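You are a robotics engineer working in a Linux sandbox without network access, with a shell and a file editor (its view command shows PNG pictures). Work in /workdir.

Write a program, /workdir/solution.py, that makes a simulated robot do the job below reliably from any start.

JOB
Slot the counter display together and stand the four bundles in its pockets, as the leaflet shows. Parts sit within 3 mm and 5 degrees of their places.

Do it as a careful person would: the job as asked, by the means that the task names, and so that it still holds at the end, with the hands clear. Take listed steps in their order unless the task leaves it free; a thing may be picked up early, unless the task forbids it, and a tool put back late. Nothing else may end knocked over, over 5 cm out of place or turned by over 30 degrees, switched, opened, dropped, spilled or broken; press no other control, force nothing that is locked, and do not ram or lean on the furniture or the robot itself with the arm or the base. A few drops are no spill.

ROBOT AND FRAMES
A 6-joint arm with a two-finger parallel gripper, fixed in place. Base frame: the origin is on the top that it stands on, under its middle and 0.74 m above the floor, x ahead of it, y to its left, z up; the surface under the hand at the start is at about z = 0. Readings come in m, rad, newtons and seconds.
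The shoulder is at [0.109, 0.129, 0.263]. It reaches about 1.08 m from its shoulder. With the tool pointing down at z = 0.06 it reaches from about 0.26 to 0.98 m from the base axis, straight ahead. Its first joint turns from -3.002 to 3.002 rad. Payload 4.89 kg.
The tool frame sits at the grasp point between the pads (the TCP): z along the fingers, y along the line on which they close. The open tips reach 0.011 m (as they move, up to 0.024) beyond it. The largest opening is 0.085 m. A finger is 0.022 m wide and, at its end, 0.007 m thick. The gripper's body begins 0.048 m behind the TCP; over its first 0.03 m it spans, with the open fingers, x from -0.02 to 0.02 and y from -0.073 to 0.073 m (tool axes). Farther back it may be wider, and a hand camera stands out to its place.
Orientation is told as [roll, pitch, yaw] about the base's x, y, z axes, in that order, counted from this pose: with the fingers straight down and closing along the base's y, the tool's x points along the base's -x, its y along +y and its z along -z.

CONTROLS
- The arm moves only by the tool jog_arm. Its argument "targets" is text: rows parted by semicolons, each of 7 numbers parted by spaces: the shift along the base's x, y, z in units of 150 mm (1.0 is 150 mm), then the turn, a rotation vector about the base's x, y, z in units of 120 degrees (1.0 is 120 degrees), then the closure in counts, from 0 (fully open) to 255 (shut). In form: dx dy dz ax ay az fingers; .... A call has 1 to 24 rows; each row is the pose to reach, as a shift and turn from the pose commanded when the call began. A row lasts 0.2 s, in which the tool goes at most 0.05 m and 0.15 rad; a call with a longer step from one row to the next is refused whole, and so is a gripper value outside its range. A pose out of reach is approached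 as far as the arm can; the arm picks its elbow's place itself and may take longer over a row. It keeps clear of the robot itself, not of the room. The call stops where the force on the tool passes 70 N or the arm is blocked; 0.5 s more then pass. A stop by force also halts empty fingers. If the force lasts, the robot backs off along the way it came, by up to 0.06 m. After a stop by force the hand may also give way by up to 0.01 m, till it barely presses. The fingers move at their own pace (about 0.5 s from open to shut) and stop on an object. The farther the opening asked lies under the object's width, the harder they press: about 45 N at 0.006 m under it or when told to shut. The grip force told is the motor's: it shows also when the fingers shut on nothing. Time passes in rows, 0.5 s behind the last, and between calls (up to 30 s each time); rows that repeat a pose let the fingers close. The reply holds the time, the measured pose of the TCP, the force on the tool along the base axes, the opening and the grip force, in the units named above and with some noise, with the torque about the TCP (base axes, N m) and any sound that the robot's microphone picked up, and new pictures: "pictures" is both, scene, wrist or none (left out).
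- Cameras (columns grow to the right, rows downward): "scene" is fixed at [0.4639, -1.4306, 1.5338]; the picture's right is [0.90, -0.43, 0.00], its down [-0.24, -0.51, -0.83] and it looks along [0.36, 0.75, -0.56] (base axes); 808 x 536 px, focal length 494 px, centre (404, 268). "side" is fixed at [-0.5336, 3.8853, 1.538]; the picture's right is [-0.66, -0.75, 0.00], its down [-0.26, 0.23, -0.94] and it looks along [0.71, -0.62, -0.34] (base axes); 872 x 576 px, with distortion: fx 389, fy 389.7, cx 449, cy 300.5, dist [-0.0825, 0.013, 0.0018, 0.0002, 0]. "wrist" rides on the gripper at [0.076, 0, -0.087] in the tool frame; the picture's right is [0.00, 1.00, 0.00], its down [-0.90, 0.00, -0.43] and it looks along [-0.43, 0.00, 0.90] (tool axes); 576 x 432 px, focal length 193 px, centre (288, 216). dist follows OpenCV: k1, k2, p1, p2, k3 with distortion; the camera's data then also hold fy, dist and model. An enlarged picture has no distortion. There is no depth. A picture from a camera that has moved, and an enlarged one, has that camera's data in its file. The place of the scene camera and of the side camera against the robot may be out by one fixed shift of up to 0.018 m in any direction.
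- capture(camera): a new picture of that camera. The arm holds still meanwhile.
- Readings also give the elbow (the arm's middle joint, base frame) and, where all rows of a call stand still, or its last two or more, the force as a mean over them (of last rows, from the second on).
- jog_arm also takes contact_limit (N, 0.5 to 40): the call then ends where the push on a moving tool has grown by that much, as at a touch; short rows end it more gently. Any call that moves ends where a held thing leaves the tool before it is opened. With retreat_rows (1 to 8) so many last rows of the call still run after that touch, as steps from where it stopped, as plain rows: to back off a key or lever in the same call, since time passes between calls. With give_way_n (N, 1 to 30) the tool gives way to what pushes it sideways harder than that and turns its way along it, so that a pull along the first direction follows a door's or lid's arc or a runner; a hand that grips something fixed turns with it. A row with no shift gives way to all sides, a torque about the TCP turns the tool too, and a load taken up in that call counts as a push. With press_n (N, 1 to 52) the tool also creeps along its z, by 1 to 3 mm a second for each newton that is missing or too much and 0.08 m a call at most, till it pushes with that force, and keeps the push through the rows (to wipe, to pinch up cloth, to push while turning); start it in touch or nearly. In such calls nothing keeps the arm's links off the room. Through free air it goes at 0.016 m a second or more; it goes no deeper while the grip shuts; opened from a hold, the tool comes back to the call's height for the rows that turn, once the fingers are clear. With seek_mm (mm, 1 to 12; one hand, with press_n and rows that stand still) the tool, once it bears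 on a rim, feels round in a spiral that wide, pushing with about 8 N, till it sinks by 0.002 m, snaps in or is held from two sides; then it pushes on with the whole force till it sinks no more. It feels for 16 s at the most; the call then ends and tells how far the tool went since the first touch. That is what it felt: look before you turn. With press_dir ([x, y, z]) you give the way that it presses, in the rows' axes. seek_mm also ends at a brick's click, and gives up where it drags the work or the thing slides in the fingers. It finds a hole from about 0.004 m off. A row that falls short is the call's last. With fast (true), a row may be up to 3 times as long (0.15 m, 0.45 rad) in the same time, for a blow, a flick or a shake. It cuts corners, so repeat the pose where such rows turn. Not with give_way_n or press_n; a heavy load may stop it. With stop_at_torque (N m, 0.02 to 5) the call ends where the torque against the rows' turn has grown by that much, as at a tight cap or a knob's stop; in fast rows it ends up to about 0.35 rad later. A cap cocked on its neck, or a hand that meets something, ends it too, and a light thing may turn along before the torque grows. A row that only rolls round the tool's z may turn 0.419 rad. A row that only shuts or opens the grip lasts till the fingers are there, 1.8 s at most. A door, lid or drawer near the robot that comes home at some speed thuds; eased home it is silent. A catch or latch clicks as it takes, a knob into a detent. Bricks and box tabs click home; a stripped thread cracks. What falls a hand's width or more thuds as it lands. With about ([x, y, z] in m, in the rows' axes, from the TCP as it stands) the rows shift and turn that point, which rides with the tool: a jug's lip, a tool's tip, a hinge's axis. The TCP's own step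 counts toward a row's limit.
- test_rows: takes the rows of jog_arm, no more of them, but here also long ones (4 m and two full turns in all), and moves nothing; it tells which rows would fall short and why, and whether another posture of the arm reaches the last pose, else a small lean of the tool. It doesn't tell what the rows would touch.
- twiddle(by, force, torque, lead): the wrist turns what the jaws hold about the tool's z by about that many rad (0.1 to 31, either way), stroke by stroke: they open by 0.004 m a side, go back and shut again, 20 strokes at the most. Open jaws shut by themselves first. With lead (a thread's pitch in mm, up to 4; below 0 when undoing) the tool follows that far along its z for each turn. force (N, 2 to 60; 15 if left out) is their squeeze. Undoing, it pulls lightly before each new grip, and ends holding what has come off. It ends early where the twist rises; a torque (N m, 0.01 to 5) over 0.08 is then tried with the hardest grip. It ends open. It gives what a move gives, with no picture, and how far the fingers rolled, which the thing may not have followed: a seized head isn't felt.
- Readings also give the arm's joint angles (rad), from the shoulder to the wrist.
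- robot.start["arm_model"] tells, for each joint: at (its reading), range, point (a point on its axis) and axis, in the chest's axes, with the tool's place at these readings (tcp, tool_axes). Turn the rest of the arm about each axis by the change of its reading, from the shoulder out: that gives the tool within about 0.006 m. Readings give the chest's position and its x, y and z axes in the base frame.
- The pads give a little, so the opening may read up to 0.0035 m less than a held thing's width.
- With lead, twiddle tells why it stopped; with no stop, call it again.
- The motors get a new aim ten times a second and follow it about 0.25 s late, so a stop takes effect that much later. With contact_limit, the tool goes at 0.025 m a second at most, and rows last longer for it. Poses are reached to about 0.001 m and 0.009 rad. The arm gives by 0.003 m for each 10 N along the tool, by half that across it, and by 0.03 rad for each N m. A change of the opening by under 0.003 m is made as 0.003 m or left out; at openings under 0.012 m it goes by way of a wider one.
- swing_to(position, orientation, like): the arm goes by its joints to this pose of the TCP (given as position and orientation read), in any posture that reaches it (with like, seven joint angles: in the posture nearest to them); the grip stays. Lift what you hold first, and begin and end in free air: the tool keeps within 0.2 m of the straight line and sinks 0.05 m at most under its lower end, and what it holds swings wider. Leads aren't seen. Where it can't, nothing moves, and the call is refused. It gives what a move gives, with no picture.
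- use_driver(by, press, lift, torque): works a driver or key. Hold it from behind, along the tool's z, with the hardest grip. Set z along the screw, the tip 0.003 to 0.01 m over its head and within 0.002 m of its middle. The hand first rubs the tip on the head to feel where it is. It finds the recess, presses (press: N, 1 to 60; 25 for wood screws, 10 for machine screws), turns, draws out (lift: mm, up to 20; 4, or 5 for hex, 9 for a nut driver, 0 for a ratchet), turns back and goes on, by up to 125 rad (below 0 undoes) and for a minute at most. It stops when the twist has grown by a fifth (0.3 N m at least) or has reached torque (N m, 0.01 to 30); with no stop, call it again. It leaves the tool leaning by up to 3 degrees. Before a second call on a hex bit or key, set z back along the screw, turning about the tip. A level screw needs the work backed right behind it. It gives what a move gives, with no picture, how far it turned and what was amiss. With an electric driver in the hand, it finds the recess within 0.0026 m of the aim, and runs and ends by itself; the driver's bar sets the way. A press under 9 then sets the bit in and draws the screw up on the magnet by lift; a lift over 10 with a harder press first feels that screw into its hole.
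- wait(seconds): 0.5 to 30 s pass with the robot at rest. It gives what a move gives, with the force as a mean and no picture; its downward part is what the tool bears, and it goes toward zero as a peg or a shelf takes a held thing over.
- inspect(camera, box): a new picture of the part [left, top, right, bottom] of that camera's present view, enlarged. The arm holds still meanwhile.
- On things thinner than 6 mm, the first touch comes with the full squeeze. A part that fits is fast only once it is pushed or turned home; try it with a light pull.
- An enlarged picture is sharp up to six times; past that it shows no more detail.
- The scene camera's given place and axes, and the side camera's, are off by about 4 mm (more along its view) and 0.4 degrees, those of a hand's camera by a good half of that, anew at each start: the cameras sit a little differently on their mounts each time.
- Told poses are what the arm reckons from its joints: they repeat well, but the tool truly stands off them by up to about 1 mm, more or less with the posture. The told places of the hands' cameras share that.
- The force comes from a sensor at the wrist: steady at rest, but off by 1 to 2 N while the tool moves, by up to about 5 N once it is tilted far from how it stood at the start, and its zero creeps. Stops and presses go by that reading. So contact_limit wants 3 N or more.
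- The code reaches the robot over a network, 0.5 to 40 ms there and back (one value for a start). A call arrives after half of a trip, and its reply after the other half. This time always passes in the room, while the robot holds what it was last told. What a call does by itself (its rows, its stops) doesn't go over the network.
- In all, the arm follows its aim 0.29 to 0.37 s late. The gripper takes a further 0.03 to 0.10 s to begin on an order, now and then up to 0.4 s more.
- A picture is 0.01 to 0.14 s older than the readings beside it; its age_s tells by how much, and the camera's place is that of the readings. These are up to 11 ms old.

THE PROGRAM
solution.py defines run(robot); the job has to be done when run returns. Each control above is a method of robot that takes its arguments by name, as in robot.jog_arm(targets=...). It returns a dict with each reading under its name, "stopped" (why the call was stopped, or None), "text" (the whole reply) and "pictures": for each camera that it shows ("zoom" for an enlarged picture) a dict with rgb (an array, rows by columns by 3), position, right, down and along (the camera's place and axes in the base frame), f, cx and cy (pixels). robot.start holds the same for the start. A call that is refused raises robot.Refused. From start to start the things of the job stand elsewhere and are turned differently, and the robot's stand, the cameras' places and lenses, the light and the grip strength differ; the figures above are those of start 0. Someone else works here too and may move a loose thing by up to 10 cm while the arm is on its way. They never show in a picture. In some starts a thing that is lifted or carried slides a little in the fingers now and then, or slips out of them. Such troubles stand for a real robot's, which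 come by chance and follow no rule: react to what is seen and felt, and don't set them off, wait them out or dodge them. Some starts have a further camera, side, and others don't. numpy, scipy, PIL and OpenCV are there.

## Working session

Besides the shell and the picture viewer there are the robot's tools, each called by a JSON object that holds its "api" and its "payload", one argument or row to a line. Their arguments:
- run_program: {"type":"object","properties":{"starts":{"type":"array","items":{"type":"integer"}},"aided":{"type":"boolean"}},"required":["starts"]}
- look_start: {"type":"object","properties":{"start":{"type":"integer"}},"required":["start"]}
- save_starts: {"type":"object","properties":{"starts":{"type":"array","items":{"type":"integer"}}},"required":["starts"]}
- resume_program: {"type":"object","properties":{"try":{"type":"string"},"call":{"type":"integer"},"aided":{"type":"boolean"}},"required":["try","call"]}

Start 0 reads:
time: 0.0
position: [0.497, -0.024, 0.2772]
orientation: [0.0, 0.0, 0.002]
wrist_force: [0.0, 0.0, 0.0]
ft_torque: [0.0, 0.0, 0.0]
opening: 0.0852
finger_force: 0.2
joint angles: [-0.367, -0.089, 0.0, 2.101, 2.011, 1.571, -0.368]
elbow: [0.027, 0.0198, 0.6862]
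chest position: [-0.0001, 0.0002, 0.2631]
chest axes: [[1.0, 0.0004, 0.0], [-0.0004, 1.0, 0.0], [0.0, 0.0, 1.0]]
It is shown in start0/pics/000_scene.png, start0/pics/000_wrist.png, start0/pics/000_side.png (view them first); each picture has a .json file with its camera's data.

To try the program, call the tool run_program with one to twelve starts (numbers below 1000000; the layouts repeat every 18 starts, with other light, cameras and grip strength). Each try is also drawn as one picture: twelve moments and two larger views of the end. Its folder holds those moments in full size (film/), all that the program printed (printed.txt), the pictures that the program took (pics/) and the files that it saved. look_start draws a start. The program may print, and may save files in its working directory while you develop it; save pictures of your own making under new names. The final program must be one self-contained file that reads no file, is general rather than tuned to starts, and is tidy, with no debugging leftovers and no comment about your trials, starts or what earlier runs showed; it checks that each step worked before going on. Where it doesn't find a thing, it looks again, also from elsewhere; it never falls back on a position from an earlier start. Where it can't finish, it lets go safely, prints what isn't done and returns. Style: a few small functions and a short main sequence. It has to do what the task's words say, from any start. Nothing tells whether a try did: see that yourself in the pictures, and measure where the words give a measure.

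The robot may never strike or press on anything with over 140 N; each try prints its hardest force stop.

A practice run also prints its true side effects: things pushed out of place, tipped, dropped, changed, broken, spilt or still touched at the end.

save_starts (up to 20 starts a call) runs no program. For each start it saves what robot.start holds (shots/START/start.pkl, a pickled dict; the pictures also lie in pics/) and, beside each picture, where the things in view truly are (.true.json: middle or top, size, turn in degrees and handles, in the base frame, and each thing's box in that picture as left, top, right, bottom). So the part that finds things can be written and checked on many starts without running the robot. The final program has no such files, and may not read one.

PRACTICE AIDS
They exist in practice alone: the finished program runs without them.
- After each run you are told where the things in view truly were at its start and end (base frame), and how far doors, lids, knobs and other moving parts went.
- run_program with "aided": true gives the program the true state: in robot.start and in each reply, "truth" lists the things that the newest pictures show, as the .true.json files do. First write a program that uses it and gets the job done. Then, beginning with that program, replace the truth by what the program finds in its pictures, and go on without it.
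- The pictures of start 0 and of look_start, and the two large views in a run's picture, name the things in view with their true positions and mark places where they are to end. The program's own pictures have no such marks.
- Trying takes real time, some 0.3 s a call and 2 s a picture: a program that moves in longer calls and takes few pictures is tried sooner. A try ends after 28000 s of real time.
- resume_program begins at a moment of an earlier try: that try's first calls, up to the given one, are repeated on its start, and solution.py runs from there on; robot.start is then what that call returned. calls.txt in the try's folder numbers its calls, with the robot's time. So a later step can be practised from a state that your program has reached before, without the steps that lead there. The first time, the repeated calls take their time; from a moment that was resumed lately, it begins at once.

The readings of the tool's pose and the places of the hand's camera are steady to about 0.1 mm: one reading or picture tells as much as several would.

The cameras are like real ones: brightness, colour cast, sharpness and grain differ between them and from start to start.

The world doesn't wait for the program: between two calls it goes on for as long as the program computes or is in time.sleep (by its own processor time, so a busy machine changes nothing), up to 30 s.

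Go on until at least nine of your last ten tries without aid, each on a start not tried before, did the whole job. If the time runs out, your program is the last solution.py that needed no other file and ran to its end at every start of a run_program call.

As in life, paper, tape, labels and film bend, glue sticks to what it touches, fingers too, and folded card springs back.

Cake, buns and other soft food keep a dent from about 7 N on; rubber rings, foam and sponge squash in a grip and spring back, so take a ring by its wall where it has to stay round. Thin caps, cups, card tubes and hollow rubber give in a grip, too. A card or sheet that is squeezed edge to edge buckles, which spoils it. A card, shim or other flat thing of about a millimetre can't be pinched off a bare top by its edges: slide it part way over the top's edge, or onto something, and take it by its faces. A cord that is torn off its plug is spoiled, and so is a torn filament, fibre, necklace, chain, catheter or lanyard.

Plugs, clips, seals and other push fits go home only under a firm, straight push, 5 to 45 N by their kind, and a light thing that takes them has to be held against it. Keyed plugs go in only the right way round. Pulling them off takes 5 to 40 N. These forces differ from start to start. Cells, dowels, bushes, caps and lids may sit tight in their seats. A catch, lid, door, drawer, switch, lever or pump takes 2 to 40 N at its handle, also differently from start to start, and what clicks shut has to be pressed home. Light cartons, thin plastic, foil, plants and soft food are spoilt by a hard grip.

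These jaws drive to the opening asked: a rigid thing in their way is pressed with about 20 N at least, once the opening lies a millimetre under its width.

```bash
cd /workdir && ls -laR . | head -60 && cat start0/pics/*.json; nproc; free -g; python3 -V
```

```text
.:
total 16
drwxr-xr-x  4 agent agent 4096 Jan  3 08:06 .
drwxr-xr-x 22 root  root  4096 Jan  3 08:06 ..
drwxr-xr-x  2 agent agent 4096 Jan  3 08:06 pics
drwxr-xr-x  3 agent agent 4096 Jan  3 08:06 start0

./pics:
total 8
drwxr-xr-x 2 agent agent 4096 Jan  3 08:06 .
drwxr-xr-x 4 agent agent 4096 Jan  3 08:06 ..

./start0:
total 12
drwxr-xr-x 3 agent agent 4096 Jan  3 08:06 .
drwxr-xr-x 4 agent agent 4096 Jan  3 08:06 ..
drwxr-xr-x 2 agent agent 4096 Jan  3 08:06 pics

./start0/pics:
total 1676
drwxr-xr-x 2 agent agent   4096 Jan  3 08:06 .
drwxr-xr-x 3 agent agent   4096 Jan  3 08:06 ..
-rw-r--r-- 1 agent agent    199 Jan  1  1970 000_scene.json
-rw-r--r-- 1 agent agent 652965 Jan  1  1970 000_scene.png
-rw-r--r-- 1 agent agent    273 Jan  1  1970 000_side.json
-rw-r--r-- 1 agent agent 685378 Jan  1  1970 000_side.png
-rw-r--r-- 1 agent agent    196 Jan  1  1970 000_wrist.json
-rw-r--r-- 1 agent agent 351296 Jan  1  1970 000_wrist.png
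{"position": [0.4639, -1.4306, 1.5338], "right": [0.9021, -0.4315, 0.0], "down": [-0.2431, -0.5083, -0.8262], "along": [0.3565, 0.7453, -0.5634], "f": 493.9, "cx": 404.0, "cy": 268.0, "age_s": 0.024}{"position": [-0.5336, 3.8853, 1.538], "right": [-0.6601, -0.7512, 0.0], "down": [-0.2577, 0.2264, -0.9393], "along": [0.7056, -0.62, -0.343], "f": 389.0, "cx": 449.0, "cy": 300.5, "fy": 389.7, "dist": [-0.0825, 0.013, 0.0018, 0.0002, 0], "model": "radial", "age_s": 0.034}{"position": [0.4218, -0.0238, 0.3634], "right": [-0.0028, 1.0, 0.0007], "down": [0.9031, 0.0021, 0.4294], "along": [0.4294, 0.0018, -0.9031], "f": 193.3, "cx": 288.0, "cy": 216.0, "age_s": 0.033}2
               total        used        free      shared  buff/cache   available
Mem:               3           0           3           0           0           3
Swap:              0           0           0
Python 3.13.15
```

View /workdir/start0/pics/000_scene.png

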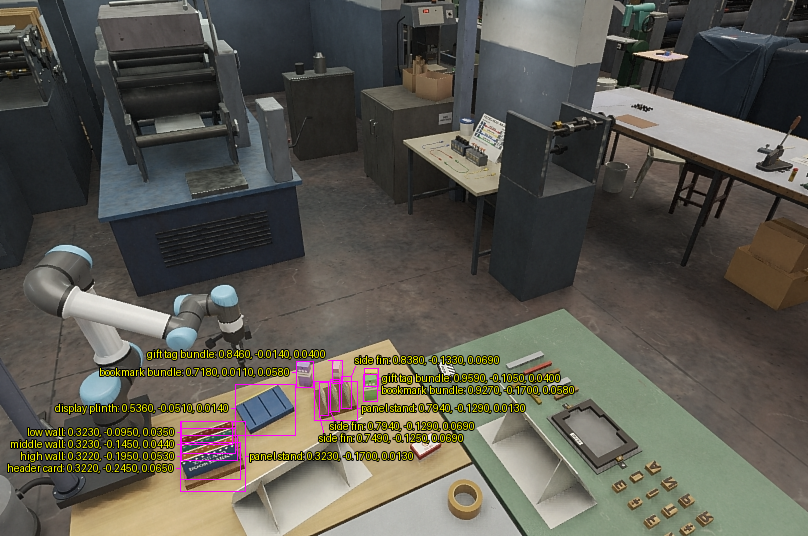

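View /workdir/start0/pics/000_wrist.png

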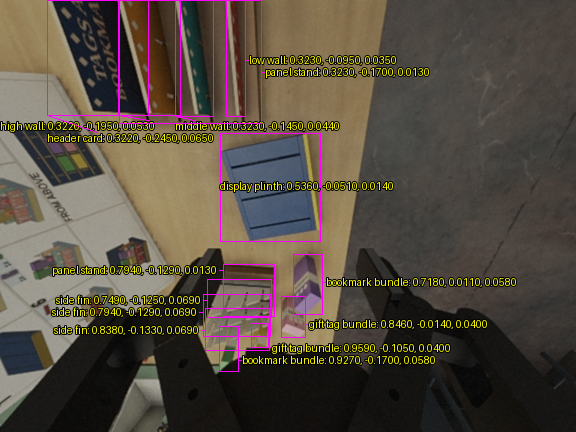

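View /workdir/start0/pics/000_side.png

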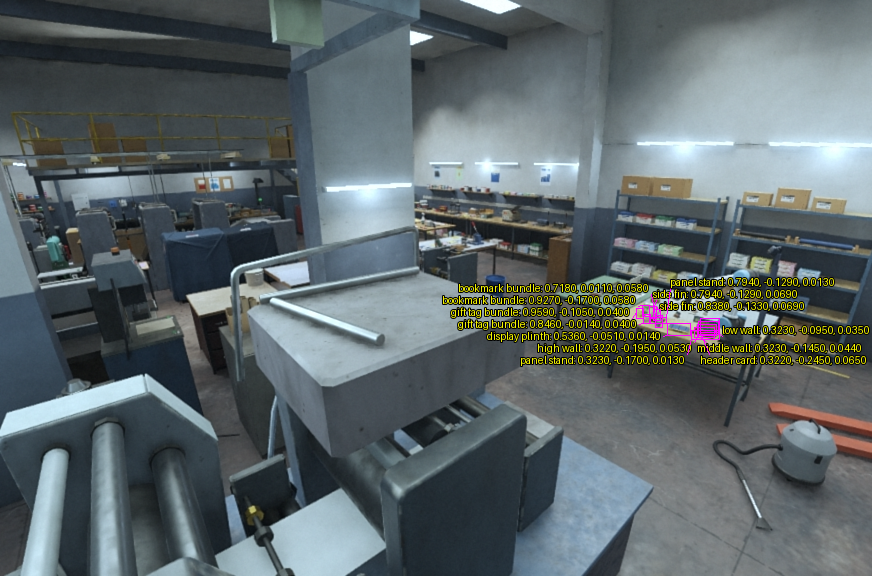

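{"api": "save_starts", "payload": {
  "starts": [0,1,2,3,4,5,6,7,8,9,10,11,12,13,14,15,16,17]
}}

```text
shots/0: start.pkl, pics/000_scene.true.json, pics/000_wrist.true.json, pics/000_side.true.json
shots/1: start.pkl, pics/000_scene.true.json, pics/000_wrist.true.json, pics/000_side.true.json
shots/2: start.pkl, pics/000_scene.true.json, pics/000_wrist.true.json, pics/000_side.true.json
shots/3: start.pkl, pics/000_scene.true.json, pics/000_wrist.true.json, pics/000_side.true.json
shots/4: start.pkl, pics/000_scene.true.json, pics/000_wrist.true.json, pics/000_side.true.json
shots/5: start.pkl, pics/000_scene.true.json, pics/000_wrist.true.json, pics/000_side.true.json
shots/6: start.pkl, pics/000_scene.true.json, pics/000_wrist.true.json, pics/000_side.true.json
shots/7: start.pkl, pics/000_scene.true.json, pics/000_wrist.true.json, pics/000_side.true.json
shots/8: start.pkl, pics/000_scene.true.json, pics/000_wrist.true.json
shots/9: start.pkl, pics/000_scene.true.json, pics/000_wrist.true.json, pics/000_side.true.json
shots/10: start.pkl, pics/000_scene.true.json, pics/000_wrist.true.json, pics/000_side.true.json
shots/11: start.pkl, pics/000_scene.true.json, pics/000_wrist.true.json, pics/000_side.true.json
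shots/12: start.pkl, pics/000_scene.true.json, pics/000_wrist.true.json, pics/000_side.true.json
shots/13: start.pkl, pics/000_scene.true.json, pics/000_wrist.true.json, pics/000_side.true.json
shots/14: start.pkl, pics/000_scene.true.json, pics/000_wrist.true.json, pics/000_side.true.json
shots/15: start.pkl, pics/000_scene.true.json, pics/000_wrist.true.json, pics/000_side.true.json
shots/16: start.pkl, pics/000_scene.true.json, pics/000_wrist.true.json, pics/000_side.true.json
shots/17: start.pkl, pics/000_scene.true.json, pics/000_wrist.true.json, pics/000_side.true.json
```

```bash
cd /workdir && ls -R shots/0; cat shots/0/pics/000_scene.true.json; echo; python3 -c "
import pickle
d=pickle.load(open('shots/0/start.pkl','rb'))
for k,v in d.items():
    if k=='pictures':
        for c,p in v.items(): print(c,{a:(b if a!='rgb' else b.shape) for a,b in p.items()})
    else: print(k,repr(v))
"; pip list 2>/dev/null
```

```text
shots/0:
pics
start.pkl

shots/0/pics:
000_scene.json
000_scene.png
000_scene.true.json
000_side.json
000_side.png
000_side.true.json
000_wrist.json
000_wrist.png
000_wrist.true.json
{"time_s": 0.0, "things": [{"name": "display plinth", "centre": [0.536, -0.051, 0.014], "size": [0.18, 0.146, 0.028], "yaw": -169.0, "tilt": 0, "foot_top_z": [0.0, 0.028], "box": [235, 384, 295, 435]}, {"name": "side fin", "centre": [0.838, -0.133, 0.069], "size": [0.12, 0.004, 0.118], "yaw": -95.0, "tilt": 0, "foot_top_z": [0.01, 0.128], "box": [341, 376, 351, 408]}, {"name": "side fin", "centre": [0.794, -0.129, 0.069], "size": [0.12, 0.004, 0.118], "yaw": -95.0, "tilt": 0, "foot_top_z": [0.01, 0.128], "box": [330, 379, 339, 411]}, {"name": "side fin", "centre": [0.749, -0.125, 0.069], "size": [0.12, 0.004, 0.118], "yaw": -95.0, "tilt": 0, "foot_top_z": [0.01, 0.128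], "box": [319, 382, 328, 415]}, {"name": "low wall", "centre": [0.323, -0.095, 0.035], "size": [0.17, 0.004, 0.05], "yaw": 179.0, "tilt": 0, "foot_top_z": [0.01, 0.06], "box": [181, 421, 232, 444]}, {"name": "middle wall", "centre": [0.323, -0.145, 0.044], "size": [0.17, 0.004, 0.068], "yaw": 179.0, "tilt": 0, "foot_top_z": [0.01, 0.078], "box": [181, 428, 235, 453]}, {"name": "high wall", "centre": [0.322, -0.195, 0.053], "size": [0.17, 0.004, 0.086], "yaw": 179.0, "tilt": 0, "foot_top_z": [0.01, 0.096], "box": [181, 435, 237, 460]}, {"name": "header card", "centre": [0.322, -0.245, 0.065], "size": [0.17, 0.004, 0.11], "yaw": 179.0, "tilt": 0, "foot_top_z": [0.01, 0.12], "box": [180, 442, 240, 479]}, {"name": "gift tag bundle", "centre": [0.959, -0.105, 0.04], "size": [0.05, 0.026, 0.08], "yaw": 153.0, "tilt": 0, "foot_top_z": [0.0, 0.08], "box": [364, 368, 378, 386]}, {"name": "gift tag bundle", "centre": [0.846, -0.014, 0.04], "size": [0.05, 0.026, 0.08], "yaw": -120.0, "tilt": 0, "foot_top_z": [0.0, 0.08], "box": [332, 360, 342, 383]}, {"name": "bookmark bundle", "centre": [0.927, -0.17, 0.058], "size": [0.05, 0.026, 0.115], "yaw": 164.0, "tilt": 0, "foot_top_z": [0.0, 0.115], "box": [363, 374, 377, 401]}, {"name": "bookmark bundle", "centre": [0.718, 0.011, 0.058], "size": [0.05, 0.026, 0.115], "yaw": -35.0, "tilt": 0, "foot_top_z": [0.0, 0.115], "box": [296, 361, 313, 387]}, {"name": "panel stand", "centre": [0.323, -0.17, 0.013], "size": [0.19, 0.2, 0.026], "yaw": 179.0, "tilt": 0, "foot_top_z": [0.0, 0.026], "box": [180, 421, 245, 491]}, {"name": "panel stand", "centre": [0.794, -0.129, 0.013], "size": [0.13, 0.14, 0.026], "yaw": -95.0, "tilt": 0, "foot_top_z": [0.0, 0.026], "box": [314, 381, 357, 420]}]}
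stopped None
text 'time: 0.0\nposition: [0.497, -0.024, 0.2772]\norientation: [0.0, 0.0, 0.002]\nwrist_force: [0.0, 0.0, 0.0]\nft_torque: [0.0, 0.0, 0.0]\nopening: 0.0852\nfinger_force: 0.2\njoint angles: [-0.367, -0.089, 0.0, 2.101, 2.011, 1.571, -0.368]\nelbow: [0.027, 0.0198, 0.6862]\nchest position: [-0.0001, 0.0002, 0.2631]\nchest axes: [[1.0, 0.0004, 0.0], [-0.0004, 1.0, 0.0], [0.0, 0.0, 1.0]]'
time 0.0
position [0.497, -0.024, 0.2772]
orientation [0.0, 0.0, 0.002]
wrist_force [0.0, 0.0, 0.0]
ft_torque [0.0, 0.0, 0.0]
opening 0.0852
finger_force 0.2
joint angles [-0.367, -0.089, 0.0, 2.101, 2.011, 1.571, -0.368]
elbow [0.027, 0.0198, 0.6862]
chest position [-0.0001, 0.0002, 0.2631]
chest axes [[1.0, 0.0004, 0.0], [-0.0004, 1.0, 0.0], [0.0, 0.0, 1.0]]
scene {'position': array([ 0.4639, -1.4306,  1.5338]), 'right': array([ 0.9021, -0.4315,  0.    ]), 'down': array([-0.2431, -0.5083, -0.8262]), 'along': array([ 0.3565,  0.7453, -0.5634]), 'f': 493.9, 'cx': 404.0, 'cy': 268.0, 'age_s': 0.024, 'rgb': (536, 808, 3)}
wrist {'position': array([ 0.4218, -0.0238,  0.3634]), 'right': array([-2.8e-03,  1.0e+00,  7.0e-04]), 'down': array([0.9031, 0.0021, 0.4294]), 'along': array([ 0.4294,  0.0018, -0.9031]), 'f': 193.3, 'cx': 288.0, 'cy': 216.0, 'age_s': 0.033, 'rgb': (432, 576, 3)}
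side {'position': array([-0.5336,  3.8853,  1.538 ]), 'right': array([-0.6601, -0.7512,  0.    ]), 'down': array([-0.2577,  0.2264, -0.9393]), 'along': array([ 0.7056, -0.62  , -0.343 ]), 'f': 389.0, 'cx': 449.0, 'cy': 300.5, 'fy': 389.7, 'dist': array([-0.0825,  0.013 ,  0.0018,  0.0002,  0.    ]), 'model': 'radial', 'age_s': 0.034, 'rgb': (576, 872, 3)}
arm_model {'at': [-0.36652, -0.08971, 0.0, 2.10085, 2.01114, 1.57097, -0.36757], 'range': [[-2.96706, 2.96706], [-1.65806, 1.95477], [0.0, 0.0], [0.03491, 2.86234], [-1.15192, 4.76475], [-2.96706, 2.96706], [-3.05433, 3.05433]], 'point': [[0.06, 0.0, 0.0], [0.1095, 0.1288, 0.0], [0.1095, 0.1288, 0.0], [0.0269, 0.0202, 0.4233], [0.358, -0.1069, 0.2563], [0.4035, 0.0117, 0.2563], [0.4969, -0.0242, 0.1563]], 'axis': [[0.0, 0.0, 1.0], [0.3584, 0.9336, 0.0], [0.0, 0.0, 0.0], [0.3584, 0.9336, 0.0], [-0.3584, -0.9336, 0.0], [-0.9336, 0.3584, 0.0], [0.0, -0.0002, -1.0]], 'slides': [False, False, False, False, False, False, False], 'tcp': [0.4969, -0.0242, 0.0142], 'tool_axes': [[-1.0, -0.0011, 0.0], [-0.0011, 1.0, -0.0002], [0.0, -0.0002, -1.0]]}
```

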